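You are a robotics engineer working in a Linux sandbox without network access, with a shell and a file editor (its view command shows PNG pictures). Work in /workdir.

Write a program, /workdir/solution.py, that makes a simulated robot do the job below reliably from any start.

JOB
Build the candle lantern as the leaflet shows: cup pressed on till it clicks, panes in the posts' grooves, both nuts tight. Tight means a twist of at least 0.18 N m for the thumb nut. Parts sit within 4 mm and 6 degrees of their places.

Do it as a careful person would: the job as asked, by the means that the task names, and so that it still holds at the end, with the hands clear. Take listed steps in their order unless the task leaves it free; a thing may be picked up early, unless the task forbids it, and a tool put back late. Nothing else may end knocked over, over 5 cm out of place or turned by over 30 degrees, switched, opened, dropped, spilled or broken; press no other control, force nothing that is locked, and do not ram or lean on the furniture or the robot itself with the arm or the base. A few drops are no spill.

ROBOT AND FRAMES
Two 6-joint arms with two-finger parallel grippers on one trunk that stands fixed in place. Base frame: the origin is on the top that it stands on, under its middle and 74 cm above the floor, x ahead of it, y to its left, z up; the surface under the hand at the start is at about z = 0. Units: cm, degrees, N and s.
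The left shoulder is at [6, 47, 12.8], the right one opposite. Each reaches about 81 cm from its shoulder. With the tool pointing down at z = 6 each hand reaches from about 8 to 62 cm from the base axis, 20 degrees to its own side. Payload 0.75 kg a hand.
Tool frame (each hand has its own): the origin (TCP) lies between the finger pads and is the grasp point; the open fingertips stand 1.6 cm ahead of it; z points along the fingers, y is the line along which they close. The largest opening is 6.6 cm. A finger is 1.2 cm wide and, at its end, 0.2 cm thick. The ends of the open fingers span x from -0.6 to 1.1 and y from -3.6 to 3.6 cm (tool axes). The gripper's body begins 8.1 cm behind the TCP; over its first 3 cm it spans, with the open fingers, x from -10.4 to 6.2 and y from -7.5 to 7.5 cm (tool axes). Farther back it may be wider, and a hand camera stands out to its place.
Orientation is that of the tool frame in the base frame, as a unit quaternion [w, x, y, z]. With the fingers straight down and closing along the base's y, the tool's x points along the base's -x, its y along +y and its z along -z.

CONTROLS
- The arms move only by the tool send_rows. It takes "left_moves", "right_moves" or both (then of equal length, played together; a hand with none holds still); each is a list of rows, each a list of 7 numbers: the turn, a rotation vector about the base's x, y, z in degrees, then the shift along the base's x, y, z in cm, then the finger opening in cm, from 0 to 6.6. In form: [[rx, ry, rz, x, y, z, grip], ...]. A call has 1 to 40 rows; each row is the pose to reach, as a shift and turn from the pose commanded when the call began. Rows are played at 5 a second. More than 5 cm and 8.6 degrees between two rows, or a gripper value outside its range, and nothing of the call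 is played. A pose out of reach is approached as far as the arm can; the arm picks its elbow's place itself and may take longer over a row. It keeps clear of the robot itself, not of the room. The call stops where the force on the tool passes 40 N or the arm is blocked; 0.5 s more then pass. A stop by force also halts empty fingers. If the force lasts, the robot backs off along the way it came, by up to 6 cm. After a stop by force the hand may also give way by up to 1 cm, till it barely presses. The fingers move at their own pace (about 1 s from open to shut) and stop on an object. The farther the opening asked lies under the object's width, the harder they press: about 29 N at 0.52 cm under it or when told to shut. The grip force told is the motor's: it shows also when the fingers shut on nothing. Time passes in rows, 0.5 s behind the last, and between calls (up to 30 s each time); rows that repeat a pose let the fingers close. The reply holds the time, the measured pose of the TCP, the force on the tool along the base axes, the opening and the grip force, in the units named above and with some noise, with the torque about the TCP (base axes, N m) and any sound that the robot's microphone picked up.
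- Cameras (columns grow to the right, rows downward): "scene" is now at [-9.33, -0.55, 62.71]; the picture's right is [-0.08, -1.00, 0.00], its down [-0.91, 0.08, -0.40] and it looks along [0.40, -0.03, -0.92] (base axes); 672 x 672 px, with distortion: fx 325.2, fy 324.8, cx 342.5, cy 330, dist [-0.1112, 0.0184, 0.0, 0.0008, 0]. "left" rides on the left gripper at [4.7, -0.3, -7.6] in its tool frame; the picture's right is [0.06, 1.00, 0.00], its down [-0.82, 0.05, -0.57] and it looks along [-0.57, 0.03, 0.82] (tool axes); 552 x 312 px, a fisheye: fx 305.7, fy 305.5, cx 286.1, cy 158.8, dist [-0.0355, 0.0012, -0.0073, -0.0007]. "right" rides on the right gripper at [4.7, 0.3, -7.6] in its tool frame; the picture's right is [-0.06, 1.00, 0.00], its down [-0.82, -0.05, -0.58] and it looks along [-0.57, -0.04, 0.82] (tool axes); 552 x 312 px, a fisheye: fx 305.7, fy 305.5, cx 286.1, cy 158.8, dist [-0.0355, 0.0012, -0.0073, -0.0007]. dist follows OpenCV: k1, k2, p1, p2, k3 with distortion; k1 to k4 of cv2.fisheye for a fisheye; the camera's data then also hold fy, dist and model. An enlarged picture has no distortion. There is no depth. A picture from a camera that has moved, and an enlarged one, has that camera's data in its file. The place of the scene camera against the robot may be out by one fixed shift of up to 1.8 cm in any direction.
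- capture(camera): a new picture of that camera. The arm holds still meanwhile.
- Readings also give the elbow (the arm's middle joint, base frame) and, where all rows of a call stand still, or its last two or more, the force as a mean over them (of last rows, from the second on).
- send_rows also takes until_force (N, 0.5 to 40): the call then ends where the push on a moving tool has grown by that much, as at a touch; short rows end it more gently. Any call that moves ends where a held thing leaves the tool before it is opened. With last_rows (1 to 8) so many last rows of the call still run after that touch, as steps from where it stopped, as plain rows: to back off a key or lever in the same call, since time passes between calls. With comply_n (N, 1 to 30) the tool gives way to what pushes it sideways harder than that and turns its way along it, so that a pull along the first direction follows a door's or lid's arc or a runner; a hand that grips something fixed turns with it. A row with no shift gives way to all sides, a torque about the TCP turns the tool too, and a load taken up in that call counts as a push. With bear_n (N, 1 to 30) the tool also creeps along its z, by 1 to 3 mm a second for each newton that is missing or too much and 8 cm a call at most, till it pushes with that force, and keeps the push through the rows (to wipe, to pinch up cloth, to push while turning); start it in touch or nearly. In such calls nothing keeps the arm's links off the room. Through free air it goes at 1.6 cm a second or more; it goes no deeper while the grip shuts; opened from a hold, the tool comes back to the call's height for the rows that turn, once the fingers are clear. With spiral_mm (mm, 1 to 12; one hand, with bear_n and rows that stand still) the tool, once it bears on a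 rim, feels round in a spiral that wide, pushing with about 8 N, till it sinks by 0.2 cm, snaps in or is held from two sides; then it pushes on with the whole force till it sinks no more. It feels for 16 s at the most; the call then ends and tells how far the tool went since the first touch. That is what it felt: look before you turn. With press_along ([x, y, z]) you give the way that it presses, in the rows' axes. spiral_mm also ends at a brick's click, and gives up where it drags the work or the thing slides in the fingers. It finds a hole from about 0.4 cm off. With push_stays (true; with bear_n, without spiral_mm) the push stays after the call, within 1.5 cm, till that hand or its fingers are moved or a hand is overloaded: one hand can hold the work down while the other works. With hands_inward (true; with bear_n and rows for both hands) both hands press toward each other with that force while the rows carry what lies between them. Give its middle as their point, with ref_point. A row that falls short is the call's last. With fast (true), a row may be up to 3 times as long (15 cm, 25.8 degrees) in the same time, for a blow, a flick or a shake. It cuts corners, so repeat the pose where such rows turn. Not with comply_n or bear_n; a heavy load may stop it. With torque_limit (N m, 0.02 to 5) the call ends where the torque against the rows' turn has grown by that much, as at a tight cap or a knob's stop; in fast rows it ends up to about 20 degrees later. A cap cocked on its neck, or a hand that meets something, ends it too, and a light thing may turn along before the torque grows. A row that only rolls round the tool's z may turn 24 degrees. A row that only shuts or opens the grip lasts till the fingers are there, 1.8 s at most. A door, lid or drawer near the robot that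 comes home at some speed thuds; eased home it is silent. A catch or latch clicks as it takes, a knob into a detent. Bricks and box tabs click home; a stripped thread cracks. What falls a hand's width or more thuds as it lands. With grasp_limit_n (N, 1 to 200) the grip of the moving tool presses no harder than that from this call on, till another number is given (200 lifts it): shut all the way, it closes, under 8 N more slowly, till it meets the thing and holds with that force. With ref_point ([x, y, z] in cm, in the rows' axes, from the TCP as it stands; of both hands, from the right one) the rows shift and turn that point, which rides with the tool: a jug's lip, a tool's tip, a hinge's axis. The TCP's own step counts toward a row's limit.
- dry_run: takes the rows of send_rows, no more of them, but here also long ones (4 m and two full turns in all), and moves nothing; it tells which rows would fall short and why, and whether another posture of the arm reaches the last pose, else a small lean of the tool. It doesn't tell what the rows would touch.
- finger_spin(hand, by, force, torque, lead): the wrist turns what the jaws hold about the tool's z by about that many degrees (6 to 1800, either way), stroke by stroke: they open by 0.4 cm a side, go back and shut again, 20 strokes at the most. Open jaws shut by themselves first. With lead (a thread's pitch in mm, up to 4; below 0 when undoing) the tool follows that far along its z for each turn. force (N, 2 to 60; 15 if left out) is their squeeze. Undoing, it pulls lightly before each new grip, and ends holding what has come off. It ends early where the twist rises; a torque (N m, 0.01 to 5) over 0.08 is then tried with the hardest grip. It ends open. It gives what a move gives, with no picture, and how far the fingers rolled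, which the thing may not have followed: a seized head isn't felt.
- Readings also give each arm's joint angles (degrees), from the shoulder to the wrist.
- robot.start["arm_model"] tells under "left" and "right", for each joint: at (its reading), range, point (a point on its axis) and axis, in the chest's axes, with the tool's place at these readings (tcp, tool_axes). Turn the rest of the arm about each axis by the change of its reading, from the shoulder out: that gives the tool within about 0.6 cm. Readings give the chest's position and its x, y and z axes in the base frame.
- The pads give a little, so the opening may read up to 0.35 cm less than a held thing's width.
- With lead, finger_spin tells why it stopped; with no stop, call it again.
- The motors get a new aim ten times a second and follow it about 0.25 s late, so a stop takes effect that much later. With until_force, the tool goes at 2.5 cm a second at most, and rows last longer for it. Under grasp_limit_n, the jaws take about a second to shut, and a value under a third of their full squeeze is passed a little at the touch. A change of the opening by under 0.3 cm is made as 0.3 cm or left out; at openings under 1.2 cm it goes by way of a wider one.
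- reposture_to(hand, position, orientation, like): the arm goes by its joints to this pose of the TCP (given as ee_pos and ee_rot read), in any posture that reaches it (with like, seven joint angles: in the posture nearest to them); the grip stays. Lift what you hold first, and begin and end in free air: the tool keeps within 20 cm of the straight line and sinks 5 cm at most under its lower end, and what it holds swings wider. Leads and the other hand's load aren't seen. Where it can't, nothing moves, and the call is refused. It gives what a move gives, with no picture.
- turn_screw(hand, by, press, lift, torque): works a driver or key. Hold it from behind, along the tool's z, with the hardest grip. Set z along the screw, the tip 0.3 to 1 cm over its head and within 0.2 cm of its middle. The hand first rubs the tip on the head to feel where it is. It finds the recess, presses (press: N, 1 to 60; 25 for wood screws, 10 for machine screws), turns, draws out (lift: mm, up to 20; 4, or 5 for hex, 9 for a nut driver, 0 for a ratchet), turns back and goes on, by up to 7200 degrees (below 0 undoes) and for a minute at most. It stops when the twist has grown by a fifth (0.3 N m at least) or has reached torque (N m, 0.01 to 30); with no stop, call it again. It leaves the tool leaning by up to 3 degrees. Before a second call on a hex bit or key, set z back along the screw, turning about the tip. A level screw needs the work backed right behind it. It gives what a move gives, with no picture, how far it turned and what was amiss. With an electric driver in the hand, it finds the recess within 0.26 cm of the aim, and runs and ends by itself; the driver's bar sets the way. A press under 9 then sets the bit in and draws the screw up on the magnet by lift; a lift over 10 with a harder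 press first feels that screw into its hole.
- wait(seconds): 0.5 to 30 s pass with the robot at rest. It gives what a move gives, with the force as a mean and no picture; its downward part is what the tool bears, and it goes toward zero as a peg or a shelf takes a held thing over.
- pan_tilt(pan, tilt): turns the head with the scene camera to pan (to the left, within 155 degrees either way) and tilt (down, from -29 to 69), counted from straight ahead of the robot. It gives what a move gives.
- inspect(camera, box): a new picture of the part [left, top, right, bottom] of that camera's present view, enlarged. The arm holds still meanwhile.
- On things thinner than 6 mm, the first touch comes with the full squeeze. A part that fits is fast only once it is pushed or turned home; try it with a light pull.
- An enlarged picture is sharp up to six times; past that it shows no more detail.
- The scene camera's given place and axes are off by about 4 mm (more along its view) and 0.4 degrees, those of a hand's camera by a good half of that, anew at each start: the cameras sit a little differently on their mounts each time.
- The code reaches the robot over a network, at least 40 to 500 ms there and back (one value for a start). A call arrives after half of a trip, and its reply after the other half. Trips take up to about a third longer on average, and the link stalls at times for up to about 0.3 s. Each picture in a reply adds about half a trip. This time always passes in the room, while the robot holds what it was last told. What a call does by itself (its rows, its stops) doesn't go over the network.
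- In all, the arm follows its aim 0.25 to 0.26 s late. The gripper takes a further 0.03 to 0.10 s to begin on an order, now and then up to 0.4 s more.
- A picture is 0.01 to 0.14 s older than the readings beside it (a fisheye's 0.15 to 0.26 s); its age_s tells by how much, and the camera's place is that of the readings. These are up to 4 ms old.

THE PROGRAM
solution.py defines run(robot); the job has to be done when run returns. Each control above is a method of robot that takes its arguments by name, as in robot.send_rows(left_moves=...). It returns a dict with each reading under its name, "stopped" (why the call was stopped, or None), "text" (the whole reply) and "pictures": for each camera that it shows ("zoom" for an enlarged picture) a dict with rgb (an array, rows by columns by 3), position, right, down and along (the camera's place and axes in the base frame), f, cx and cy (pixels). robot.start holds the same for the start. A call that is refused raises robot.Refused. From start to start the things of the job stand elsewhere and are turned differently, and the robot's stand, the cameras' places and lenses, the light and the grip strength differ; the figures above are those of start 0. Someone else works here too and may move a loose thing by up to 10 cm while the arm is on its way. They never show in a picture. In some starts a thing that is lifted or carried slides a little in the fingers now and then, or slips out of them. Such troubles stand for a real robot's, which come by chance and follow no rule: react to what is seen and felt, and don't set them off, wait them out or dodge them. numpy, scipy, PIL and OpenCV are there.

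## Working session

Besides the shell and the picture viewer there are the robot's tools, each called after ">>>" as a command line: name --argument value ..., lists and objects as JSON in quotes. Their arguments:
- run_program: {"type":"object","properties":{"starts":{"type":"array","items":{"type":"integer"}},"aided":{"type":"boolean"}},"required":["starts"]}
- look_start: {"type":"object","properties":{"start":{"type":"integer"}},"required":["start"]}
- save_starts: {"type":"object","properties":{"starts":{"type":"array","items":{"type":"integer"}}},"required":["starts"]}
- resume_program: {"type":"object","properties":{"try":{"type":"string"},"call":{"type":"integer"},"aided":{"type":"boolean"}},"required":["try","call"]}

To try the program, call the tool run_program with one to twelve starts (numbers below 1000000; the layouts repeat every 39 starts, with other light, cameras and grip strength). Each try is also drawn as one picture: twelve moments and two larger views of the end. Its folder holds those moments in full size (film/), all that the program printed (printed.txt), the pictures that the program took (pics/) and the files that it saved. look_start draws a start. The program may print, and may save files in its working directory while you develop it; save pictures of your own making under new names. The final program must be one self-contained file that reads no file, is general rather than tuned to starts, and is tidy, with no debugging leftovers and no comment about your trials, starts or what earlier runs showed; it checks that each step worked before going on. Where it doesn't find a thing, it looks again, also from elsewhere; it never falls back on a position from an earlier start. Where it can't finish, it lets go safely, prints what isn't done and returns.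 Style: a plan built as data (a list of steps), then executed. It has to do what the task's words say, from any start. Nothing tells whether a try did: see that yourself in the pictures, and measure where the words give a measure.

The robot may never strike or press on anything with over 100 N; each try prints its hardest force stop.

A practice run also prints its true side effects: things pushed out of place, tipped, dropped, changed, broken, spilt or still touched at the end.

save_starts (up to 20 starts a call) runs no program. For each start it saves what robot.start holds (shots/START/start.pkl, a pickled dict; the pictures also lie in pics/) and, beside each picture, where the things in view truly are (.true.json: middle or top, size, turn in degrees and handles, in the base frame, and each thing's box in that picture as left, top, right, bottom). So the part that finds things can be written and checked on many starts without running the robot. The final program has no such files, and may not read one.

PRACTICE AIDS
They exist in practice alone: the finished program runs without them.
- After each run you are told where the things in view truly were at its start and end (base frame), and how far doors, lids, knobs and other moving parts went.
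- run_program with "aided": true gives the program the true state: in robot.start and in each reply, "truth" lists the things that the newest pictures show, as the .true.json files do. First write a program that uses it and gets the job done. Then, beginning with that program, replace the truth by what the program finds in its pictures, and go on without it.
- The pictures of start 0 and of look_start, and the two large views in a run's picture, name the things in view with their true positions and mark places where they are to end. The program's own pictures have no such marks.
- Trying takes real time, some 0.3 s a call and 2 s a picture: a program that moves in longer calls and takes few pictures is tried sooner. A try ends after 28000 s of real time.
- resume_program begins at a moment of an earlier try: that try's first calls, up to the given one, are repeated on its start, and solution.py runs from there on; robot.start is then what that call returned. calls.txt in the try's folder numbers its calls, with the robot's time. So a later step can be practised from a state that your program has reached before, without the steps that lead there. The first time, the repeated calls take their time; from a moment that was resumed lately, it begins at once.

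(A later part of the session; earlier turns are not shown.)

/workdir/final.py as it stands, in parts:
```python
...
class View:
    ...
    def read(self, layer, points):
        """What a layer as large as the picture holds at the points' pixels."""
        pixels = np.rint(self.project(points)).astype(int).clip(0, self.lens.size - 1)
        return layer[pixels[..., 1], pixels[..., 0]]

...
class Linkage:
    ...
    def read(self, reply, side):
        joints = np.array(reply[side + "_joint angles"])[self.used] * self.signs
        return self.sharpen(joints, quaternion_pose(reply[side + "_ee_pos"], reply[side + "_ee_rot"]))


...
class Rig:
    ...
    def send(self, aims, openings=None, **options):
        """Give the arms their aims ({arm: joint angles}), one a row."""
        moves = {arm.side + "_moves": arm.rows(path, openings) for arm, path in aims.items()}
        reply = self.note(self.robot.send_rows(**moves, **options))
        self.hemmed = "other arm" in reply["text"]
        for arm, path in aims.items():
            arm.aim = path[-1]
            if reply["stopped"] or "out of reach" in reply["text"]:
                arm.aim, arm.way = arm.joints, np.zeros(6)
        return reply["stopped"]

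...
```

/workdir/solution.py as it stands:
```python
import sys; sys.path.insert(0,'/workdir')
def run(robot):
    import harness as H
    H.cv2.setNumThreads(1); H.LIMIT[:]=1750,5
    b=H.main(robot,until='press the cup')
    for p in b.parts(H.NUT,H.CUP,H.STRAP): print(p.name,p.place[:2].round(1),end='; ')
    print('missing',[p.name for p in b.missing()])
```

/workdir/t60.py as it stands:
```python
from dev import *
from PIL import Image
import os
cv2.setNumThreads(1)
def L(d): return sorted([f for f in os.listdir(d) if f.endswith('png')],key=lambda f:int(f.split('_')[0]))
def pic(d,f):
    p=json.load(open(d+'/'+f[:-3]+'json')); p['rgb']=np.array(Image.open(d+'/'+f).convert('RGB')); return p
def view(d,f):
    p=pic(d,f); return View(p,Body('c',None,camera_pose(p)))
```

>>> run_program --starts '[178,210,219,220]' --aided true

```text
start 178: the program ran to its end; ended at 105 s after 44 calls; force stops 0; side effects: none; picture: runs/094_start178/film.png
truly, at the start (base frame, cm): lantern base middle [28.5, 6.0, 9.5], turned -87.0 degrees; beeswax candle middle [27.7, -8.8, 3.5], turned -34.0 degrees; corner post middle [32.5, 40.4, 8.5], turned -90.0 degrees; glass pane middle [30.5, -14.4, 7.0], turned 0.0 degrees; corner post middle [32.5, 34.8, 8.5], turned 0.0 degrees; glass pane middle [30.5, -19.4, 7.0], turned 0.0 degrees; corner post middle [32.5, 29.2, 8.5], turned -90.0 degrees; glass pane middle [30.5, -24.6, 7.0], turned 0.0 degrees; corner post middle [32.5, 23.6, 8.5], turned 180.0 degrees; glass pane middle [30.5, -29.4, 7.0], turned 0.0 degrees; top frame middle [-0.5, 26.4, 0.8], turned -46.0 degrees; copper hood middle [4.9, -19.1, 2.8], turned 89.0 degrees; strap handle middle [13.4, -30.6, 3.8], turned 174.0 degrees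; candle cup middle [15.0, -17.1, 1.7], turned -34.0 degrees; thumb nut middle [17.4, -6.1, 0.8], turned -22.0 degrees; thumb nut middle [15.9, 9.3, 0.8], turned 138.0 degrees
truly, at the end (base frame, cm): lantern base middle [28.5, 6.0, 9.5], turned -87.0 degrees; beeswax candle middle [27.7, -8.8, 3.5], turned -34.0 degrees; corner post middle [32.5, 40.4, 8.5], turned -90.0 degrees; glass pane middle [30.5, -14.4, 7.0], turned 0.0 degrees; corner post middle [32.5, 34.8, 8.5], turned 0.0 degrees; glass pane middle [30.5, -19.4, 7.0], turned 0.0 degrees; corner post middle [32.5, 29.2, 8.5], turned -90.0 degrees; glass pane middle [30.5, -24.6, 7.0], turned 0.0 degrees; corner post middle [32.5, 23.6, 8.5], turned 180.0 degrees; glass pane middle [30.5, -29.4, 7.0], turned 0.0 degrees; top frame middle [-0.5, 26.4, 0.8], turned -46.0 degrees; copper hood middle [4.9, -19.1, 2.8], turned 89.0 degrees; strap handle middle [13.4, -30.6, 3.8], turned 174.0 degrees; candle cup middle [15.0, -17.1, 1.7], turned -34.0 degrees; thumb nut middle [17.4, -6.1, 0.8], turned -22.0 degrees; thumb nut middle [15.9, 9.3, 0.8], turned 138.0 degrees
strap [ 13.3 -30.6]; cup [ 14.9 -17.1]; nut [17.4 -6.1]; nut [15.9  9.3]; missing []

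start 210: the program ran to its end; ended at 110 s after 47 calls; force stops 0; side effects: none; picture: runs/094_start210/film.png
truly, at the start (base frame, cm): lantern base middle [43.1, 9.0, 9.5], turned 100.0 degrees; beeswax candle middle [9.5, -16.7, 3.5], turned -107.0 degrees; corner post middle [42.5, 40.4, 8.5], turned -90.0 degrees; glass pane middle [40.5, -14.4, 7.0], turned 0.0 degrees; corner post middle [42.5, 34.8, 8.5], turned 0.0 degrees; glass pane middle [40.5, -19.4, 7.0], turned 0.0 degrees; corner post middle [42.5, 29.2, 8.5], turned -90.0 degrees; glass pane middle [40.5, -24.6, 7.0], turned 0.0 degrees; corner post middle [42.5, 23.6, 8.5], turned 180.0 degrees; glass pane middle [40.5, -29.4, 7.0], turned 0.0 degrees; top frame middle [19.0, 22.0, 0.8], turned 4.0 degrees; copper hood middle [22.6, -33.7, 2.8], turned -89.0 degrees; strap handle middle [17.7, 1.7, 3.8], turned -116.0 degrees; candle cup middle [34.1, 44.4, 1.7], turned -50.0 degrees; thumb nut middle [50.3, -17.1, 0.8], turned 63.0 degrees; thumb nut middle [30.0, -8.1, 0.8], turned -29.0 degrees
truly, at the end (base frame, cm): lantern base middle [43.1, 9.0, 9.5], turned 100.0 degrees; beeswax candle middle [9.5, -16.7, 3.5], turned -107.0 degrees; corner post middle [42.5, 40.4, 8.5], turned -90.0 degrees; glass pane middle [40.5, -14.4, 7.0], turned 0.0 degrees; corner post middle [42.5, 34.8, 8.5], turned 0.0 degrees; glass pane middle [40.5, -19.4, 7.0], turned 0.0 degrees; corner post middle [42.5, 29.2, 8.5], turned -90.0 degrees; glass pane middle [40.5, -24.6, 7.0], turned 0.0 degrees; corner post middle [42.5, 23.6, 8.5], turned 180.0 degrees; glass pane middle [40.5, -29.4, 7.0], turned 0.0 degrees; top frame middle [19.0, 22.0, 0.8], turned 4.0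 degrees; copper hood middle [22.6, -33.7, 2.8], turned -89.0 degrees; strap handle middle [17.7, 1.7, 3.8], turned -116.0 degrees; candle cup middle [34.1, 44.4, 1.7], turned -50.0 degrees; thumb nut middle [50.3, -17.1, 0.8], turned 63.0 degrees; thumb nut middle [30.0, -8.1, 0.8], turned -29.0 degrees
strap [17.8  1.6]; cup [34.3 44.4]; nut [30.  -8.2]; nut [ 50.4 -17.3]; missing []

start 219: the program ran to its end; ended at 109 s after 46 calls; force stops 0; side effects: none; picture: runs/094_start219/film.png
truly, at the start (base frame, cm): lantern base middle [30.2, 12.6, 9.5], turned -90.0 degrees; beeswax candle middle [32.2, -1.1, 3.5], turned -125.0 degrees; corner post middle [47.5, 45.4, 8.5], turned -90.0 degrees; glass pane middle [45.5, -9.4, 7.0], turned 0.0 degrees; corner post middle [47.5, 39.8, 8.5], turned 0.0 degrees; glass pane middle [45.5, -14.4, 7.0], turned 0.0 degrees; corner post middle [47.5, 34.2, 8.5], turned -90.0 degrees; glass pane middle [45.5, -19.6, 7.0], turned 0.0 degrees; corner post middle [47.5, 28.6, 8.5], turned 180.0 degrees; glass pane middle [45.5, -24.4, 7.0], turned 0.0 degrees; top frame middle [31.0, 40.3, 0.8], turned 94.0 degrees; copper hood middle [16.6, -12.4, 2.8], turned 131.0 degrees; strap handle middle [42.8, -34.9, 3.8], turned -148.0 degrees; candle cup middle [16.6, 6.2, 1.7], turned 15.0 degrees; thumb nut middle [42.2, -3.5, 0.8], turned 139.0 degrees; thumb nut middle [56.3, -11.9, 0.8], turned 144.0 degrees
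truly, at the end (base frame, cm): lantern base middle [30.2, 12.6, 9.5], turned -90.0 degrees; beeswax candle middle [32.2, -1.1, 3.5], turned -125.0 degrees; corner post middle [47.5, 45.4, 8.5], turned -90.0 degrees; glass pane middle [45.5, -9.4, 7.0], turned 0.0 degrees; corner post middle [47.5, 39.8, 8.5], turned 0.0 degrees; glass pane middle [45.5, -14.4, 7.0], turned 0.0 degrees; corner post middle [47.5, 34.2, 8.5], turned -90.0 degrees; glass pane middle [45.5, -19.6, 7.0], turned 0.0 degrees; corner post middle [47.5, 28.6, 8.5], turned 180.0 degrees; glass pane middle [45.5, -24.4, 7.0], turned 0.0 degrees; top frame middle [31.0, 40.3, 0.8], turned 94.0 degrees; copper hood middle [16.6, -12.4, 2.8], turned 131.0 degrees; strap handle middle [42.8, -34.9, 3.8], turned -148.0 degrees; candle cup middle [16.6, 6.2, 1.7], turned 15.0 degrees; thumb nut middle [42.2, -3.5, 0.8], turned 139.0 degrees; thumb nut middle [56.3, -11.9, 0.8], turned 144.0 degrees
strap [ 42.4 -34.6]; cup [16.1  6.5]; nut [41.8 -3.2]; nut [ 55.9 -11.6]; missing []

start 220: the program ran to its end; ended at 89 s after 43 calls; force stops 0; side effects: none; picture: runs/094_start220/film.png
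truly, at the start (base frame, cm): lantern base middle [34.0, 2.0, 9.5], turned -179.0 degrees; beeswax candle middle [15.5, -30.6, 3.5], turned -93.0 degrees; corner post middle [37.5, 35.4, 8.5], turned -90.0 degrees; glass pane middle [35.5, -19.4, 7.0], turned 0.0 degrees; corner post middle [37.5, 29.8, 8.5], turned 0.0 degrees; glass pane middle [35.5, -24.4, 7.0], turned 0.0 degrees; corner post middle [37.5, 24.2, 8.5], turned -90.0 degrees; glass pane middle [35.5, -29.6, 7.0], turned 0.0 degrees; corner post middle [37.5, 18.6, 8.5], turned 180.0 degrees; glass pane middle [35.5, -34.4, 7.0], turned 0.0 degrees; top frame middle [6.8, 21.0, 0.8], turned 137.0 degrees; copper hood middle [2.6, -29.9, 2.8], turned -44.0 degrees; strap handle middle [27.4, -45.4, 3.8], turned 127.0 degrees; candle cup middle [10.9, 1.9, 1.7], turned 97.0 degrees; thumb nut middle [42.7, -8.2, 0.8], turned -166.0 degrees; thumb nut middle [20.8, -22.4, 0.8], turned 127.0 degrees
truly, at the end (base frame, cm): lantern base middle [34.0, 2.0, 9.5], turned -179.0 degrees; beeswax candle middle [15.5, -30.6, 3.5], turned -93.0 degrees; corner post middle [37.5, 35.4, 8.5], turned -90.0 degrees; glass pane middle [35.5, -19.4, 7.0], turned 0.0 degrees; corner post middle [37.5, 29.8, 8.5], turned 0.0 degrees; glass pane middle [35.5, -24.4, 7.0], turned 0.0 degrees; corner post middle [37.5, 24.2, 8.5], turned -90.0 degrees; glass pane middle [35.5, -29.6, 7.0], turned 0.0 degrees; corner post middle [37.5, 18.6, 8.5], turned 180.0 degrees; glass pane middle [35.5, -34.4, 7.0], turned 0.0 degrees; top frame middle [6.8, 21.0, 0.8], turned 137.0 degrees; copper hood middle [2.6, -29.9, 2.8], turned -44.0 degrees; strap handle middle [27.4, -45.4, 3.8], turned 127.0 degrees; candle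 cup middle [10.9, 1.9, 1.7], turned 97.0 degrees; thumb nut middle [42.7, -8.2, 0.8], turned -166.0 degrees; thumb nut middle [20.8, -22.4, 0.8], turned 127.0 degrees
strap [ 27.3 -45.7]; cup [10.9  1.7]; nut [ 20.8 -22.6]; nut [42.7 -8.6]; missing []
```

```bash
cd /workdir && python3 build.py && cp final.py solution.py && cp final.py final_095.py && cp -r src src_bak14 && python3 -c "import ast;ast.parse(open('solution.py').read())" && diff final_092.py final.py
```

```text
3169 lines; long: []
441c441
< CUP = Kind("cup", cup_shape(), 15, 2.82, [(0, 0, 2.4)], depth=0.5, falls=(114, 180))
---
> CUP = Kind("cup", cup_shape(), 15, 2.82, [(0, 0, 2.4)], depth=0.5, tint="brass", falls=(114, 180))
450c450
< NUT = Kind("nut", nut_shape(), 15, 2.54, [(0, 0, 1.1)], depth=0.95, falls=(41, 90, 180))
---
> NUT = Kind("nut", nut_shape(), 15, 2.54, [(0, 0, 1.1)], depth=0.95, tint="brass", falls=(41, 90, 180))
465c465
<         self.misses = 0                       # how often in a row it has not been where it seemed to be
---
>         self.misses = 0                       # how often it has not been where it seemed to be, since it was taken
565,566c565,567
<         green = light[..., 1] > 1.07 * light[..., 0]
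<         return {"warm": warm, "black": dark & ~warm, "white": light.min(2) > 1.4,
---
>         green, white = light[..., 1] > 1.07 * light[..., 0], light.min(2) > 1.4
>         glare = white & (light[..., 0] > 0.97 * light[..., 2])
>         return {"warm": warm, "brass": warm | glare, "black": dark & ~warm, "white": white,
1388c1389
<         rims = [rim for rim in rims if np.all(np.abs(np.median(rim, 0) - (40, 0)) < (32, 62))]
---
>         rims[1:] = [rim for rim in rims[1:] if np.all(np.abs(np.median(rim, 0) - (40, 0)) < (32, 62))]
1498a1500,1506
>     def find_top(self, view, nut):
>         """Of a nut's two ways up, take the one that a picture from close by shows; gives whether that is news."""
>         upright, over = nut.local, nut.local @ pose(nut.kind.height * Z, rot(180 * X))
>         quality = self.likeliest([view], [nut], [upright, over], lambda: Loose(nut, 0.3, 0))
>         nut.local = over if nut.fallen() and quality > self.GOOD else upright
>         return nut.fallen()
> 
1885d1892
<         part.misses = 0
1904a1912,1914
>         may_be_over = kind is NUT and part.lost and part.parent is None and not part.fallen()
>         if may_be_over and self.sight.find_top(self.sight.view(arm), part):
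>             raise Trouble("the nut lies upside down")
1922c1932
<         part.grip, part.home, part.askew = grip, (part.parent, part.local), False
---
>         part.grip, part.home, part.askew, part.misses = grip, (part.parent, part.local), False, 0
3126c3136
< def carry_out(builder, step, tries=10):
---
> def carry_out(builder, step, tries=15):
```

>>> run_program --starts '[222,223,224,225,226,227,228,229,230,231,232,254]'

```text
start 222: the program ran to its end; ended at 2089 s after 1121 calls; force stops 0; side effects: none; picture: runs/095_start222/film.png
truly, at the start (base frame, cm): lantern base middle [45.2, 7.1, 9.5], turned -77.0 degrees; beeswax candle middle [32.6, 17.2, 3.5], turned -64.0 degrees; corner post middle [47.5, 45.4, 8.5], turned -90.0 degrees; glass pane middle [45.5, -9.4, 7.0], turned 0.0 degrees; corner post middle [47.5, 39.8, 8.5], turned 0.0 degrees; glass pane middle [45.5, -14.4, 7.0], turned 0.0 degrees; corner post middle [47.5, 34.2, 8.5], turned -90.0 degrees; glass pane middle [45.5, -19.6, 7.0], turned 0.0 degrees; corner post middle [47.5, 28.6, 8.5], turned 180.0 degrees; glass pane middle [45.5, -24.4, 7.0], turned 0.0 degrees; top frame middle [35.2, 32.0, 0.8], turned -87.0 degrees; copper hood middle [18.0, -16.4, 2.8], turned 80.0 degrees; strap handle middle [35.7, -25.5, 3.8], turned -89.0 degrees; candle cup middle [29.0, 9.4, 1.7], turned 27.0 degrees; thumb nut middle [28.1, -23.2, 0.8], turned 129.0 degrees; thumb nut middle [9.2, -20.0, 0.8], turned 143.0 degrees
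truly, at the end (base frame, cm): lantern base middle [17.2, -7.3, 9.5], turned -14.0 degrees; beeswax candle middle [17.3, -7.2, 7.1], turned -169.0 degrees; corner post middle [11.4, -10.8, 8.7], turned -14.0 degrees; glass pane middle [16.1, -12.0, 8.7], turned -14.0 degrees; corner post middle [23.1, -3.9, 8.7], turned 166.0 degrees; glass pane middle [12.6, -6.1, 8.7], turned 76.0 degrees; corner post middle [20.7, -13.2, 8.7], turned 76.0 degrees; glass pane middle [22.0, -8.5, 8.7], turned 76.0 degrees; corner post middle [13.8, -1.5, 8.7], turned -104.0 degrees; glass pane middle [18.4, -2.6, 8.7], turned 166.0 degrees; top frame middle [17.2, -7.4, 16.0], turned 166.0 degrees; copper hood middle [17.2, -7.4, 18.8], turned 166.0 degrees; strap handle middle [17.3, -7.4, 20.6], turned 166.0 degrees; candle cup middle [17.2, -7.3, 3.9], turned 122.0 degrees; thumb nut middle [25.5, -9.4, 17.9], turned 147.0 degrees; thumb nut middle [9.0, -5.2, 17.9], turned -51.0 degrees
slide pane 1 in: the hood is not where it was
put the top frame on: a move was cut short
set nut 1 on its rod: a move was cut short
the lantern is built

start 223: the program ran to its end; ended at 1778 s after 1038 calls; force stops 0; side effects: none; picture: runs/095_start223/film.png
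truly, at the start (base frame, cm): lantern base middle [42.6, 6.7, 9.5], turned -111.0 degrees; beeswax candle middle [29.9, 5.5, 3.5], turned -91.0 degrees; corner post middle [47.5, 45.4, 8.5], turned -90.0 degrees; glass pane middle [45.5, -9.4, 7.0], turned 0.0 degrees; corner post middle [47.5, 39.8, 8.5], turned 0.0 degrees; glass pane middle [45.5, -14.4, 7.0], turned 0.0 degrees; corner post middle [47.5, 34.2, 8.5], turned -90.0 degrees; glass pane middle [45.5, -19.6, 7.0], turned 0.0 degrees; corner post middle [47.5, 28.6, 8.5], turned 180.0 degrees; glass pane middle [45.5, -24.4, 7.0], turned 0.0 degrees; top frame middle [27.4, 41.3, 0.8], turned 0.0 degrees; copper hood middle [15.9, -31.0, 2.8], turned 110.0 degrees; strap handle middle [32.3, -21.9, 3.8], turned 79.0 degrees; candle cup middle [15.8, 4.8, 1.7], turned -93.0 degrees; thumb nut middle [15.9, -15.2, 0.8], turned -8.0 degrees; thumb nut middle [38.7, -38.4, 0.8], turned 27.0 degrees
truly, at the end (base frame, cm): lantern base middle [20.1, -6.9, 9.5], turned -149.0 degrees; beeswax candle middle [20.1, -6.9, 7.1], turned -121.0 degrees; corner post middle [26.7, -8.6, 8.7], turned 121.0 degrees; glass pane middle [16.0, -9.3, 8.7], turned 121.0 degrees; corner post middle [18.4, -13.5, 8.7], turned 30.0 degrees; glass pane middle [22.5, -11.0, 8.7], turned 30.0 degrees; corner post middle [13.5, -5.2, 8.7], turned -59.0 degrees; glass pane middle [17.7, -2.7, 8.7], turned 30.0 degrees; corner post middle [21.8, -0.3, 8.7], turned -150.0 degrees; glass pane middle [24.1, -4.4, 8.7], turned 121.0 degrees; top frame middle [20.1, -6.9, 16.0], turned -150.0 degrees; copper hood middle [20.2, -7.0, 18.8], turned 120.0 degrees; strap handle middle [20.1, -6.9, 20.6], turned 31.0 degrees;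 candle cup middle [20.1, -6.9, 3.9], turned -121.0 degrees; thumb nut middle [12.7, -11.2, 17.9], turned 76.0 degrees; thumb nut middle [27.4, -2.6, 17.9], turned 99.0 degrees
the lantern is built

start 224: the program ran to its end; ended at 1754 s after 1016 calls; force stops 0; side effects: none; picture: runs/095_start224/film.png
truly, at the start (base frame, cm): lantern base middle [45.0, 6.4, 9.5], turned -77.0 degrees; beeswax candle middle [25.5, -23.7, 3.5], turned 45.0 degrees; corner post middle [47.5, 45.4, 8.5], turned -90.0 degrees; glass pane middle [45.5, -9.4, 7.0], turned 0.0 degrees; corner post middle [47.5, 39.8, 8.5], turned 0.0 degrees; glass pane middle [45.5, -14.4, 7.0], turned 0.0 degrees; corner post middle [47.5, 34.2, 8.5], turned -90.0 degrees; glass pane middle [45.5, -19.6, 7.0], turned 0.0 degrees; corner post middle [47.5, 28.6, 8.5], turned 180.0 degrees; glass pane middle [45.5, -24.4, 7.0], turned 0.0 degrees; top frame middle [31.6, 42.1, 0.8], turned 9.0 degrees; copper hood middle [31.8, -12.9, 2.8], turned 178.0 degrees; strap handle middle [43.5, -39.1, 3.8], turned -113.0 degrees; candle cup middle [20.7, -4.8, 1.7], turned 31.0 degrees; thumb nut middle [35.4, -26.6, 0.8], turned 168.0 degrees; thumb nut middle [13.6, -17.9, 0.8], turned -1.0 degrees
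truly, at the end (base frame, cm): lantern base middle [16.5, -4.6, 9.5], turned -140.0 degrees; beeswax candle middle [16.5, -4.6, 7.1], turned -4.0 degrees; corner post middle [9.7, -4.0, 8.7], turned -49.0 degrees; glass pane middle [12.9, -7.7, 8.7], turned 130.0 degrees; corner post middle [17.1, 2.2, 8.7], turned -140.0 degrees; glass pane middle [19.6, -8.2, 8.7], turned 40.0 degrees; corner post middle [23.3, -5.2, 8.7], turned 130.0 degrees; glass pane middle [13.4, -0.9, 8.7], turned 41.0 degrees; corner post middle [15.9, -11.4, 8.7], turned 39.0 degrees; glass pane middle [20.2, -1.4, 8.7], turned 130.0 degrees; top frame middle [16.5, -4.6, 16.0], turned -140.0 degrees; copper hood middle [16.5, -4.7, 18.8], turned -140.0 degrees; strap handle middle [16.5, -4.8, 20.6], turned -140.0 degrees; candle cup middle [16.5, -4.6, 3.9], turned -78.0 degrees; thumb nut middle [23.0, 0.9, 17.9], turned 78.0 degrees; thumb nut middle [10.0, -10.1, 17.9], turned -113.0 degrees
run nut 2 down: the nut 2 does not turn freely
the lantern is built

start 225: the program ran to its end; ended at 1791 s after 1076 calls; force stops 0; side effects: none; picture: runs/095_start225/film.png
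truly, at the start (base frame, cm): lantern base middle [43.6, -0.7, 9.5], turned -126.0 degrees; beeswax candle middle [18.9, -33.8, 3.5], turned 70.0 degrees; corner post middle [47.5, 35.4, 8.5], turned -90.0 degrees; glass pane middle [45.5, -19.4, 7.0], turned 0.0 degrees; corner post middle [47.5, 29.8, 8.5], turned 0.0 degrees; glass pane middle [45.5, -24.4, 7.0], turned 0.0 degrees; corner post middle [47.5, 24.2, 8.5], turned -90.0 degrees; glass pane middle [45.5, -29.6, 7.0], turned 0.0 degrees; corner post middle [47.5, 18.6, 8.5], turned 180.0 degrees; glass pane middle [45.5, -34.4, 7.0], turned 0.0 degrees; top frame middle [18.8, 27.9, 0.8], turned -62.0 degrees; copper hood middle [22.9, -10.1, 2.8], turned -152.0 degrees; strap handle middle [36.2, -29.7, 3.8], turned -93.0 degrees; candle cup middle [15.0, 3.0, 1.7], turned 114.0 degrees; thumb nut middle [7.0, -11.0, 0.8], turned 146.0 degrees; thumb nut middle [27.8, -26.2, 0.8], turned 131.0 degrees
truly, at the end (base frame, cm): lantern base middle [19.6, -5.0, 9.5], turned -151.0 degrees; beeswax candle middle [19.7, -5.0, 7.1], turned 70.0 degrees; corner post middle [26.1, -6.9, 8.7], turned 119.0 degrees; glass pane middle [15.4, -7.2, 8.7], turned 119.0 degrees; corner post middle [17.7, -11.5, 8.7], turned 28.0 degrees; glass pane middle [22.0, -9.2, 8.7], turned 28.0 degrees; corner post middle [13.1, -3.1, 8.7], turned -61.0 degrees; glass pane middle [17.4, -0.8, 8.7], turned 29.0 degrees; corner post middle [21.5, 1.5, 8.7], turned -151.0 degrees; glass pane middle [23.9, -2.6, 8.7], turned 119.0 degrees; top frame middle [19.6, -5.1, 16.0], turned -151.0 degrees; copper hood middle [19.7, -5.0, 18.8], turned -61.0 degrees; strap handle middle [19.6, -5.1, 20.6], turned -151.0 degrees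; candle cup middle [19.6, -5.0, 3.9], turned 82.0 degrees; thumb nut middle [12.1, -9.1, 17.8], turned 38.0 degrees; thumb nut middle [27.1, -0.9, 17.9], turned -170.0 degrees
the lantern is built

start 226: the program ran to its end; ended at 1739 s after 1038 calls; force stops 0; side effects: none; picture: runs/095_start226/film.png
truly, at the start (base frame, cm): lantern base middle [34.9, -0.9, 9.5], turned 16.0 degrees; beeswax candle middle [25.8, -18.2, 3.5], turned -67.0 degrees; corner post middle [42.5, 30.4, 8.5], turned -90.0 degrees; glass pane middle [40.5, -24.4, 7.0], turned 0.0 degrees; corner post middle [42.5, 24.8, 8.5], turned 0.0 degrees; glass pane middle [40.5, -29.4, 7.0], turned 0.0 degrees; corner post middle [42.5, 19.2, 8.5], turned -90.0 degrees; glass pane middle [40.5, -34.6, 7.0], turned 0.0 degrees; corner post middle [42.5, 13.6, 8.5], turned 180.0 degrees; glass pane middle [40.5, -39.4, 7.0], turned 0.0 degrees; top frame middle [15.9, 30.4, 0.8], turned 8.0 degrees; copper hood middle [40.9, -17.0, 2.8], turned 171.0 degrees; strap handle middle [52.8, -48.1, 3.8], turned -169.0 degrees; candle cup middle [13.5, -13.7, 1.7], turned 33.0 degrees; thumb nut middle [21.4, -24.2, 0.8], turned -105.0 degrees; thumb nut middle [27.2, -41.3, 0.8], turned -110.0 degrees
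truly, at the end (base frame, cm): lantern base middle [16.3, -5.1, 9.5], turned 43.0 degrees; beeswax candle middle [16.3, -5.0, 7.1], turned -24.0 degrees; corner post middle [23.1, -5.3, 8.7], turned 133.0 degrees; glass pane middle [12.8, -8.3, 8.7], turned 134.0 degrees; corner post middle [16.1, -11.9, 8.7], turned 42.0 degrees; glass pane middle [19.6, -8.5, 8.7], turned 43.0 degrees; corner post middle [9.5, -4.9, 8.7], turned -46.0 degrees; glass pane middle [13.0, -1.5, 8.7], turned 44.0 degrees; corner post middle [16.4, 1.7, 8.7], turned -136.0 degrees; glass pane middle [19.7, -1.6, 8.7], turned 133.0 degrees; top frame middle [16.3, -5.2, 16.0], turned -136.0 degrees; copper hood middle [16.2, -5.1, 18.8], turned 134.0 degrees; strap handle middle [16.3, -5.2, 20.6], turned -137.0 degrees; candle cup middle [16.3, -5.1, 3.9], turned 46.0 degrees; thumb nut middle [10.1, -10.9, 17.9], turned 86.0 degrees; thumb nut middle [22.4, 0.8, 17.9], turned 2.0 degrees
slide pane 3 in: the pane or the base is not where it should be
the lantern is built

start 227: the program ran to its end; ended at 1999 s after 1061 calls; force stops 0; side effects: none; picture: runs/095_start227/film.png
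truly, at the start (base frame, cm): lantern base middle [33.8, 12.9, 9.5], turned -80.0 degrees; beeswax candle middle [29.3, -2.4, 3.5], turned -146.0 degrees; corner post middle [42.5, 45.4, 8.5], turned -90.0 degrees; glass pane middle [40.5, -9.4, 7.0], turned 0.0 degrees; corner post middle [42.5, 39.8, 8.5], turned 0.0 degrees; glass pane middle [40.5, -14.4, 7.0], turned 0.0 degrees; corner post middle [42.5, 34.2, 8.5], turned -90.0 degrees; glass pane middle [40.5, -19.6, 7.0], turned 0.0 degrees; corner post middle [42.5, 28.6, 8.5], turned 180.0 degrees; glass pane middle [40.5, -24.4, 7.0], turned 0.0 degrees; top frame middle [12.5, 23.5, 0.8], turned -174.0 degrees; copper hood middle [48.7, 10.7, 2.8], turned -177.0 degrees; strap handle middle [11.3, -32.0, 3.8], turned 7.0 degrees; candle cup middle [51.5, 27.3, 1.7], turned -13.0 degrees; thumb nut middle [10.5, -14.6, 0.8], turned 154.0 degrees; thumb nut middle [37.2, -36.0, 0.8], turned 65.0 degrees
truly, at the end (base frame, cm): lantern base middle [16.7, -4.9, 9.5], turned -140.0 degrees; beeswax candle middle [16.7, -4.9, 7.1], turned -149.0 degrees; corner post middle [17.3, 1.9, 8.7], turned -140.0 degrees; glass pane middle [13.1, -7.9, 8.7], turned 130.0 degrees; corner post middle [16.1, -11.7, 8.7], turned 41.0 degrees; glass pane middle [19.8, -8.6, 8.7], turned 40.0 degrees; corner post middle [9.9, -4.3, 8.7], turned -50.0 degrees; glass pane middle [13.6, -1.2, 8.7], turned 41.0 degrees; corner post middle [23.5, -5.4, 8.7], turned 130.0 degrees; glass pane middle [20.5, -1.8, 8.7], turned 130.0 degrees; top frame middle [16.7, -4.9, 16.0], turned 41.0 degrees; copper hood middle [16.8, -4.8, 18.8], turned 131.0 degrees; strap handle middle [16.7, -4.9, 20.6], turned 40.0 degrees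; candle cup middle [16.7, -4.9, 3.9], turned -77.0 degrees; thumb nut middle [10.2, -10.4, 17.9], turned -27.0 degrees; thumb nut middle [23.2, 0.6, 17.9], turned 53.0 degrees
run nut 2 down: the nut 2 does not turn freely
the lantern is built

start 228: the program ran to its end; ended at 2166 s after 1186 calls; force stops 0; side effects: none; picture: runs/095_start228/film.png
truly, at the start (base frame, cm): lantern base middle [39.9, 2.8, 9.5], turned 163.0 degrees; beeswax candle middle [7.8, -21.0, 3.5], turned -12.0 degrees; corner post middle [42.5, 40.4, 8.5], turned -90.0 degrees; glass pane middle [40.5, -14.4, 7.0], turned 0.0 degrees; corner post middle [42.5, 34.8, 8.5], turned 0.0 degrees; glass pane middle [40.5, -19.4, 7.0], turned 0.0 degrees; corner post middle [42.5, 29.2, 8.5], turned -90.0 degrees; glass pane middle [40.5, -24.6, 7.0], turned 0.0 degrees; corner post middle [42.5, 23.6, 8.5], turned 180.0 degrees; glass pane middle [40.5, -29.4, 7.0], turned 0.0 degrees; top frame middle [16.8, 30.8, 0.8], turned -159.0 degrees; copper hood middle [13.4, -12.4, 2.8], turned 100.0 degrees; strap handle middle [12.6, -32.1, 3.8], turned 2.0 degrees; candle cup middle [21.7, 14.0, 1.7], turned 171.0 degrees; thumb nut middle [14.6, -4.8, 0.8], turned -96.0 degrees; thumb nut middle [21.3, -2.0, 0.8], turned -100.0 degrees
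truly, at the end (base frame, cm): lantern base middle [14.3, -4.2, 9.5], turned -137.0 degrees; beeswax candle middle [14.3, -4.3, 7.1], turned 62.0 degrees; corner post middle [21.0, -4.5, 8.7], turned 133.0 degrees; glass pane middle [10.7, -7.5, 8.7], turned 133.0 degrees; corner post middle [14.0, -11.0, 8.7], turned 43.0 degrees; glass pane middle [17.5, -7.8, 8.7], turned 43.0 degrees; corner post middle [7.3, -3.8, 8.7], turned -47.0 degrees; glass pane middle [10.9, -0.4, 8.7], turned 43.0 degrees; corner post middle [14.4, 2.7, 8.7], turned -137.0 degrees; glass pane middle [17.7, -0.9, 8.7], turned 133.0 degrees; top frame middle [14.3, -4.2, 16.8], turned 43.0 degrees; copper hood middle [26.2, -23.8, 2.8], turned 55.0 degrees; strap handle middle [12.6, -32.1, 3.8], turned 2.0 degrees; candle cup middle [14.3, -4.2, 3.9], turned -102.0 degrees; thumb nut middle [8.1, -21.9, 0.8], turned -81.0 degrees; thumb nut middle [36.1, -6.0, 0.8], turned -41.0 degrees
slide pane 1 in: the nut is not where it was
put the top frame on: the frame meets something on its way in
put the top frame on: the frame is not to be seen in the fingers
put the top frame on: no base is to be seen
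put the top frame on: no base is to be seen
put the top frame on: no base is to be seen
put the top frame on: no base is to be seen
put the top frame on: no hand gets at the frame
put the top frame on: no base is to be seen
put the top frame on: no hand gets at the frame
put the top frame on: there is no way to move the nut
put the top frame on: no hand gets at the frame
put the top frame on: no base is to be seen
put the top frame on: there is no way to move the nut
put the top frame on: no base is to be seen
put the top frame on: no base is to be seen
not done: put the top frame on; put the hood in; put the strap on; check the top; set nut 1 on its rod; set nut 2 on its rod; run nut 1 down; run nut 2 down; check the nuts; tighten the nuts; check the lantern

start 229: the program ran to its end; ended at 2185 s after 1132 calls; force stops 0; side effects: none; picture: runs/095_start229/film.png
truly, at the start (base frame, cm): lantern base middle [46.2, 10.2, 9.5], turned -51.0 degrees; beeswax candle middle [23.5, 8.7, 3.5], turned -170.0 degrees; corner post middle [47.5, 45.4, 8.5], turned -90.0 degrees; glass pane middle [45.5, -9.4, 7.0], turned 0.0 degrees; corner post middle [47.5, 39.8, 8.5], turned 0.0 degrees; glass pane middle [45.5, -14.4, 7.0], turned 0.0 degrees; corner post middle [47.5, 34.2, 8.5], turned -90.0 degrees; glass pane middle [45.5, -19.6, 7.0], turned 0.0 degrees; corner post middle [47.5, 28.6, 8.5], turned 180.0 degrees; glass pane middle [45.5, -24.4, 7.0], turned 0.0 degrees; top frame middle [28.5, 32.6, 0.8], turned -173.0 degrees; copper hood middle [27.6, -3.6, 2.8], turned -152.0 degrees; strap handle middle [24.5, -35.6, 3.8], turned -89.0 degrees; candle cup middle [28.4, 18.3, 1.7], turned -140.0 degrees; thumb nut middle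 [36.7, -13.7, 0.8], turned -131.0 degrees; thumb nut middle [19.0, -31.0, 0.8], turned -37.0 degrees
truly, at the end (base frame, cm): lantern base middle [18.6, -6.4, 9.5], turned 29.0 degrees; beeswax candle middle [18.7, -6.3, 7.1], turned -28.0 degrees; corner post middle [25.2, -8.3, 8.7], turned 119.0 degrees; glass pane middle [14.4, -8.7, 8.7], turned 119.0 degrees; corner post middle [16.7, -12.9, 8.7], turned 29.0 degrees; glass pane middle [21.0, -10.5, 8.7], turned 29.0 degrees; corner post middle [12.1, -4.5, 8.7], turned -61.0 degrees; glass pane middle [16.4, -2.1, 8.7], turned 29.0 degrees; corner post middle [20.5, 0.2, 8.7], turned -151.0 degrees; glass pane middle [22.8, -4.1, 8.7], turned 119.0 degrees; top frame middle [18.7, -6.4, 16.0], turned 29.0 degrees; copper hood middle [18.7, -6.4, 18.8], turned -151.0 degrees; strap handle middle [18.7, -6.3, 20.6], turned -152.0 degrees; candle cup middle [18.6, -6.4, 3.9], turned -21.0 degrees; thumb nut middle [11.2, -10.4, 17.9], turned 135.0 degrees; thumb nut middle [26.1, -2.3, 17.9], turned 30.0 degrees
the lantern is built

start 230: the program ran to its end; ended at 1962 s after 1039 calls; force stops 0; side effects: none; picture: runs/095_start230/film.png
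truly, at the start (base frame, cm): lantern base middle [44.0, 1.9, 9.5], turned -84.0 degrees; beeswax candle middle [30.3, 1.3, 3.5], turned 127.0 degrees; corner post middle [42.5, 40.4, 8.5], turned -90.0 degrees; glass pane middle [40.5, -14.4, 7.0], turned 0.0 degrees; corner post middle [42.5, 34.8, 8.5], turned 0.0 degrees; glass pane middle [40.5, -19.4, 7.0], turned 0.0 degrees; corner post middle [42.5, 29.2, 8.5], turned -90.0 degrees; glass pane middle [40.5, -24.6, 7.0], turned 0.0 degrees; corner post middle [42.5, 23.6, 8.5], turned 180.0 degrees; glass pane middle [40.5, -29.4, 7.0], turned 0.0 degrees; top frame middle [13.6, 25.1, 0.8], turned -26.0 degrees; copper hood middle [26.4, -6.9, 2.8], turned 172.0 degrees; strap handle middle [25.9, -33.5, 3.8], turned -95.0 degrees; candle cup middle [30.9, 11.2, 1.7], turned -69.0 degrees; thumb nut middle [41.6, -39.2, 0.8], turned -79.0 degrees; thumb nut middle [5.9, -28.2, 0.8], turned 150.0 degrees
truly, at the end (base frame, cm): lantern base middle [16.0, -5.6, 9.5], turned -134.0 degrees; beeswax candle middle [15.9, -5.5, 7.1], turned 98.0 degrees; corner post middle [9.2, -5.7, 8.7], turned -44.0 degrees; glass pane middle [12.7, -8.9, 8.7], turned 136.0 degrees; corner post middle [15.9, 1.3, 8.7], turned -134.0 degrees; glass pane middle [19.4, -8.9, 8.7], turned 45.0 degrees; corner post middle [22.8, -5.4, 8.7], turned 136.0 degrees; glass pane middle [12.6, -2.3, 8.7], turned 46.0 degrees; corner post middle [16.1, -12.3, 8.7], turned 45.0 degrees; glass pane middle [19.3, -2.1, 8.7], turned 136.0 degrees; top frame middle [16.0, -5.5, 16.0], turned -134.0 degrees; copper hood middle [16.0, -5.6, 18.8], turned 136.0 degrees; strap handle middle [16.0, -5.6, 20.6], turned -134.0 degrees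; candle cup middle [16.0, -5.6, 3.9], turned -143.0 degrees; thumb nut middle [21.9, 0.6, 17.9], turned -107.0 degrees; thumb nut middle [10.1, -11.7, 17.9], turned 90.0 degrees
the lantern is built

start 231: the program ran to its end; ended at 1736 s after 1077 calls; force stops 0; side effects: none; picture: runs/095_start231/film.png
truly, at the start (base frame, cm): lantern base middle [33.7, 6.4, 9.5], turned 146.0 degrees; beeswax candle middle [24.6, -27.3, 3.5], turned -6.0 degrees; corner post middle [42.5, 40.4, 8.5], turned -90.0 degrees; glass pane middle [40.5, -14.4, 7.0], turned 0.0 degrees; corner post middle [42.5, 34.8, 8.5], turned 0.0 degrees; glass pane middle [40.5, -19.4, 7.0], turned 0.0 degrees; corner post middle [42.5, 29.2, 8.5], turned -90.0 degrees; glass pane middle [40.5, -24.6, 7.0], turned 0.0 degrees; corner post middle [42.5, 23.6, 8.5], turned 180.0 degrees; glass pane middle [40.5, -29.4, 7.0], turned 0.0 degrees; top frame middle [27.3, 34.2, 0.8], turned 87.0 degrees; copper hood middle [11.9, -19.6, 2.8], turned 112.0 degrees; strap handle middle [46.1, -37.7, 3.8], turned -11.0 degrees; candle cup middle [13.3, 17.7, 1.7], turned 21.0 degrees; thumb nut middle [13.4, -11.2, 0.8], turned -28.0 degrees; thumb nut middle [50.5, -20.8, 0.8], turned -95.0 degrees
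truly, at the end (base frame, cm): lantern base middle [18.8, -6.2, 9.5], turned 31.0 degrees; beeswax candle middle [18.9, -6.1, 7.1], turned -80.0 degrees; corner post middle [12.2, -4.6, 8.7], turned -59.0 degrees; glass pane middle [14.6, -8.6, 8.7], turned 121.0 degrees; corner post middle [20.5, 0.4, 8.7], turned -149.0 degrees; glass pane middle [21.4, -10.3, 8.7], turned 31.0 degrees; corner post middle [25.5, -7.8, 8.7], turned 121.0 degrees; glass pane middle [16.4, -2.1, 8.7], turned 31.0 degrees; corner post middle [17.2, -12.8, 8.7], turned 31.0 degrees; glass pane middle [23.0, -3.8, 8.7], turned 121.0 degrees; top frame middle [18.8, -6.2, 16.0], turned 31.0 degrees; copper hood middle [18.8, -6.2, 18.8], turned 121.0 degrees; strap handle middle [18.7, -6.3, 20.6], turned 32.0 degrees; candle cup middle [18.8, -6.2, 3.9], turned -83.0 degrees; thumb nut middle [11.6, -10.6, 17.9], turned 116.0 degrees; thumb nut middle [26.1, -1.8, 17.9], turned 19.0 degrees
set nut 1 on its rod: the nut is not where it was
the lantern is built

start 232: the program ran to its end; ended at 2360 s after 1173 calls; force stops 0; side effects: none; picture: runs/095_start232/film.png
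truly, at the start (base frame, cm): lantern base middle [44.5, 3.4, 9.5], turned 168.0 degrees; beeswax candle middle [30.3, 10.0, 3.5], turned -35.0 degrees; corner post middle [47.5, 45.4, 8.5], turned -90.0 degrees; glass pane middle [45.5, -9.4, 7.0], turned 0.0 degrees; corner post middle [47.5, 39.8, 8.5], turned 0.0 degrees; glass pane middle [45.5, -14.4, 7.0], turned 0.0 degrees; corner post middle [47.5, 34.2, 8.5], turned -90.0 degrees; glass pane middle [45.5, -19.6, 7.0], turned 0.0 degrees; corner post middle [47.5, 28.6, 8.5], turned 180.0 degrees; glass pane middle [45.5, -24.4, 7.0], turned 0.0 degrees; top frame middle [24.9, 33.0, 0.8], turned -24.0 degrees; copper hood middle [13.7, -24.7, 2.8], turned 123.0 degrees; strap handle middle [35.4, -29.5, 3.8], turned -84.0 degrees; candle cup middle [23.4, 11.6, 1.7], turned 122.0 degrees; thumb nut middle [17.1, -10.6, 0.8], turned -119.0 degrees; thumb nut middle [23.6, -29.7, 0.8], turned 145.0 degrees
truly, at the end (base frame, cm): lantern base middle [16.6, -6.1, 9.5], turned -135.0 degrees; beeswax candle middle [16.7, -6.1, 7.1], turned 70.0 degrees; corner post middle [23.5, -6.1, 8.7], turned 135.0 degrees; glass pane middle [13.4, -9.5, 8.7], turned 135.0 degrees; corner post middle [16.7, -12.9, 8.7], turned 45.0 degrees; glass pane middle [20.2, -9.5, 8.7], turned 45.0 degrees; corner post middle [9.9, -6.2, 8.7], turned -44.0 degrees; glass pane middle [13.3, -2.7, 8.7], turned 45.0 degrees; corner post middle [16.6, 0.7, 8.7], turned -133.0 degrees; glass pane middle [20.0, -2.6, 8.7], turned 136.0 degrees; top frame middle [16.7, -6.1, 16.0], turned -135.0 degrees; copper hood middle [16.7, -6.1, 18.8], turned 135.0 degrees; strap handle middle [16.6, -6.3, 20.6], turned -135.0 degrees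; candle cup middle [16.6, -6.1, 3.9], turned 153.0 degrees; thumb nut middle [10.7, -12.2, 17.9], turned 28.0 degrees; thumb nut middle [22.6, -0.1, 17.9], turned -148.0 degrees
slide pane 1 in: the hood is not where it was
put the strap on: a corner of the strap has caught
the lantern is built

start 254: the program ran to its end; ended at 1911 s after 960 calls; force stops 0; side effects: none; picture: runs/095_start254/film.png
truly, at the start (base frame, cm): lantern base middle [45.3, -5.6, 9.5], turned -104.0 degrees; beeswax candle middle [23.9, -13.7, 3.5], turned -109.0 degrees; corner post middle [47.5, 25.4, 8.5], turned -90.0 degrees; glass pane middle [45.5, -29.4, 7.0], turned 0.0 degrees; corner post middle [47.5, 19.8, 8.5], turned 0.0 degrees; glass pane middle [45.5, -34.4, 7.0], turned 0.0 degrees; corner post middle [47.5, 14.2, 8.5], turned -90.0 degrees; glass pane middle [45.5, -39.6, 7.0], turned 0.0 degrees; corner post middle [47.5, 8.6, 8.5], turned 180.0 degrees; glass pane middle [45.5, -44.4, 7.0], turned 0.0 degrees; top frame middle [25.7, 28.8, 0.8], turned -168.0 degrees; copper hood middle [22.6, -24.0, 2.8], turned -149.0 degrees; strap handle middle [42.4, -57.4, 3.8], turned -1.0 degrees; candle cup middle [30.6, 14.3, 1.7], turned -85.0 degrees; thumb nut middle [44.8, -23.2, 0.8], turned -86.0 degrees; thumb nut middle [33.7, -49.5, 0.8], turned 65.0 degrees
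truly, at the end (base frame, cm): lantern base middle [16.6, -5.4, 9.5], turned -135.0 degrees; beeswax candle middle [16.6, -5.3, 7.1], turned -168.0 degrees; corner post middle [9.8, -5.4, 8.7], turned -45.0 degrees; glass pane middle [13.2, -8.7, 8.7], turned 135.0 degrees; corner post middle [16.6, -12.2, 8.7], turned 45.0 degrees; glass pane middle [20.0, -8.7, 8.7], turned 46.0 degrees; corner post middle [23.4, -5.3, 8.7], turned 135.0 degrees; glass pane middle [13.2, -1.9, 8.7], turned 46.0 degrees; corner post middle [16.6, 1.5, 8.7], turned -135.0 degrees; glass pane middle [20.0, -1.8, 8.7], turned 135.0 degrees; top frame middle [16.6, -5.4, 16.0], turned 45.0 degrees; copper hood middle [16.7, -5.4, 18.8], turned -135.0 degrees; strap handle middle [16.6, -5.5, 20.6], turned 46.0 degrees; candle cup middle [16.6, -5.4, 3.9], turned -144.0 degrees; thumb nut middle [10.6, -11.4, 17.9], turned -164.0 degrees; thumb nut middle [22.6, 0.7, 17.9], turned 52.0 degrees
set nut 1 on its rod: the nut is not where it was
the lantern is built
```

View /workdir/runs/095_start228/film.png

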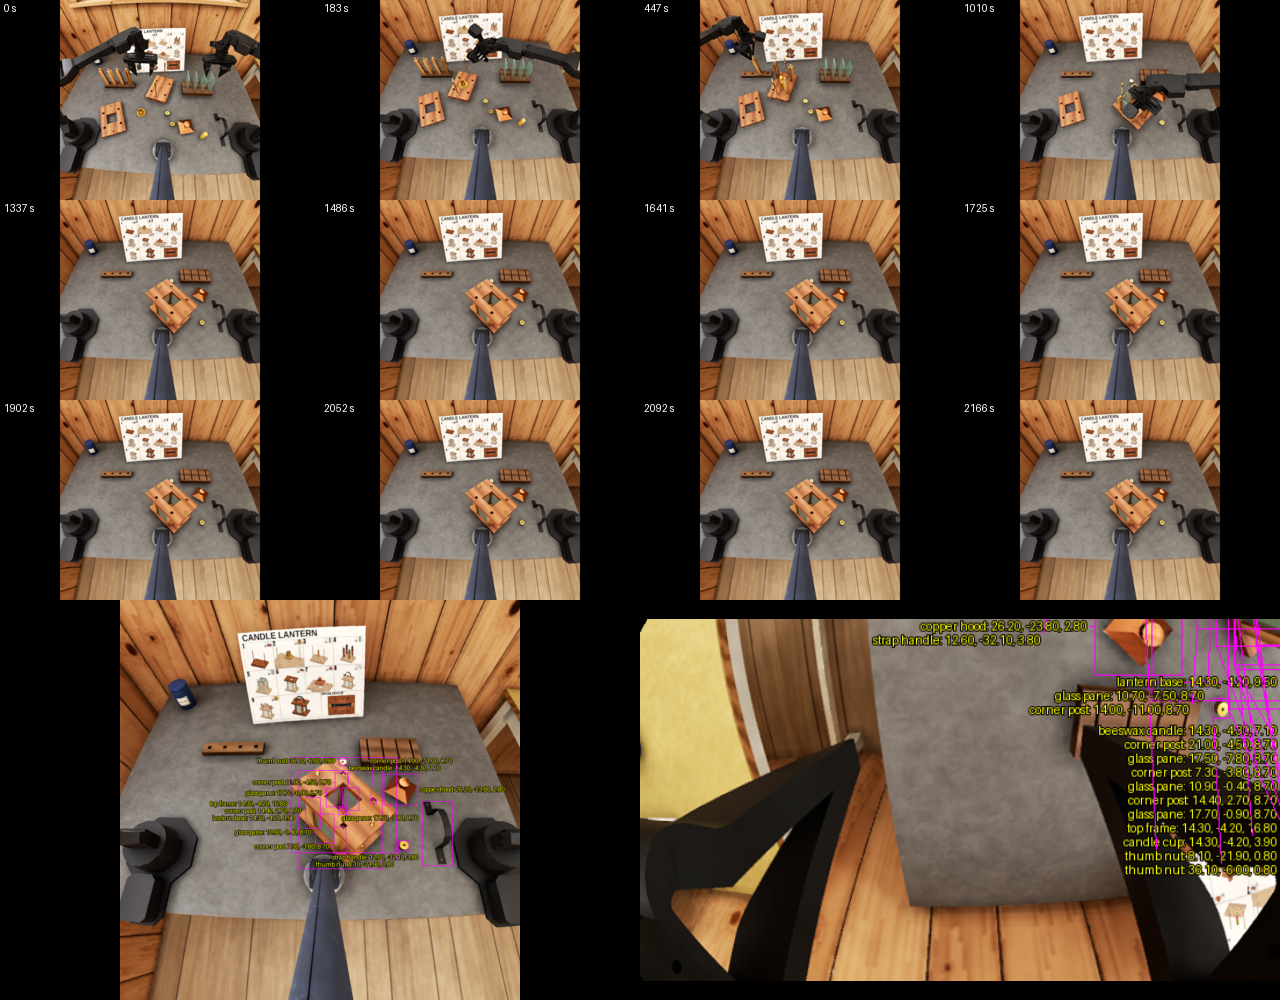

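```bash
cd /workdir; python3 - <<'E'
from t60 import *
d='runs/095_start228/pics'; print(' '.join(f[:-4].replace('_right','r').replace('_left','l').replace('_zoom','z').replace('_scene','S') for f in L(d) if 560<int(f.split('_')[0])<900))
E
awk '{printf "%s:%d:%s ",$1,$2,$4}' runs/095_start228/calls.txt | tr ' ' '\n' | sed -n 640,790p | tr '\n' ' ' | sed 's/send_rows/s/g; s/capture/C/g; s/inspect/I/g'
```

```text
562r 570r 571z 573r 574z 576r 577z 583r 584z 587r 588z 612r 613z 615r 618r 625r 626z 628r 629z 632r 633z 641r 642z 647r 648z 669r 670z 672r 674r 683r 684z 686r 687z 690r 691z 696r 697z 702r 703z 725r 726z 731z 733l 736l 744l 745z 747l 748z 750l 751z 771S 773l 774z 778S 779S 781r 783r 785r 787r 790l 792l 794l 796S 798r 800r 802r 804r 807l 809l 811l 815S 816S 818r 820r 822r 824r 827l 829l 831l 833S 835r 837r 839r 841r 844l 846l 848l 852S 853S 855r 857r 859r 861r 864l 866l 868l 870S 872r 874r 876r 878r 881l 883l 885l 889S 890S 892r 894r 896r 898r
640:975:s 641:976:s 642:978:s 643:979:s 644:979:C 645:979:I 646:982:s 647:983:s 648:984:s 649:986:s 650:986:C 651:986:I 652:988:s 653:989:s 654:991:s 655:992:s 656:993:s 657:995:s 658:996:s 659:998:s 660:999:s 661:1000:s 662:1002:s 663:1003:s 664:1004:s 665:1006:s 666:1007:s 667:1009:s 668:1010:s 669:1011:s 670:1013:s 671:1016:s 672:1016:C 673:1016:I 674:1018:s 675:1019:s 676:1022:s 677:1027:s 678:1027:I 679:1032:s 680:1032:C 681:1034:s 682:1036:s 683:1036:C 684:1037:s 685:1039:s 686:1040:s 687:1042:s 688:1044:s 689:1050:s 690:1052:s 691:1052:C 692:1052:I 693:1055:s 694:1056:C 695:1056:I 696:1058:s 697:1058:C 698:1058:I 699:1061:s 700:1062:s 701:1063:s 702:1070:s 703:1072:s 704:1073:s 705:1074:s 706:1076:s 707:1077:s 708:1078:s 709:1080:s 710:1081:s 711:1083:s 712:1084:s 713:1086:s 714:1088:s 715:1090:s 716:1092:s 717:1092:C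 718:1094:s 719:1094:C 720:1094:I 721:1098:s 722:1099:s 723:1104:s 724:1104:C 725:1109:C 726:1116:s 727:1116:C 728:1119:s 729:1119:C 730:1122:s 731:1122:C 732:1126:s 733:1126:C 734:1131:s 735:1135:s 736:1135:C 737:1138:s 738:1138:C 739:1141:s 740:1141:C 741:1144:s 742:1144:C 743:1151:s 744:1151:C 745:1154:s 746:1154:C 747:1157:s 748:1157:C 749:1161:s 750:1161:C 751:1167:s 752:1170:s 753:1170:C 754:1173:s 755:1173:C 756:1176:s 757:1176:C 758:1177:s 759:1179:s 760:1182:s 761:1182:C 762:1186:C 763:1193:s 764:1193:C 765:1196:s 766:1196:C 767:1199:s 768:1199:C 769:1203:s 770:1203:C 771:1209:s 772:1212:s 773:1212:C 774:1215:s 775:1215:C 776:1218:s 777:1218:C 778:1221:s 779:1221:C 780:1228:s 781:1228:C 782:1231:s 783:1231:C 784:1234:s 785:1234:C 786:1238:s 787:1238:C 788:1244:s 789:1247:s 790:1247:C 
```

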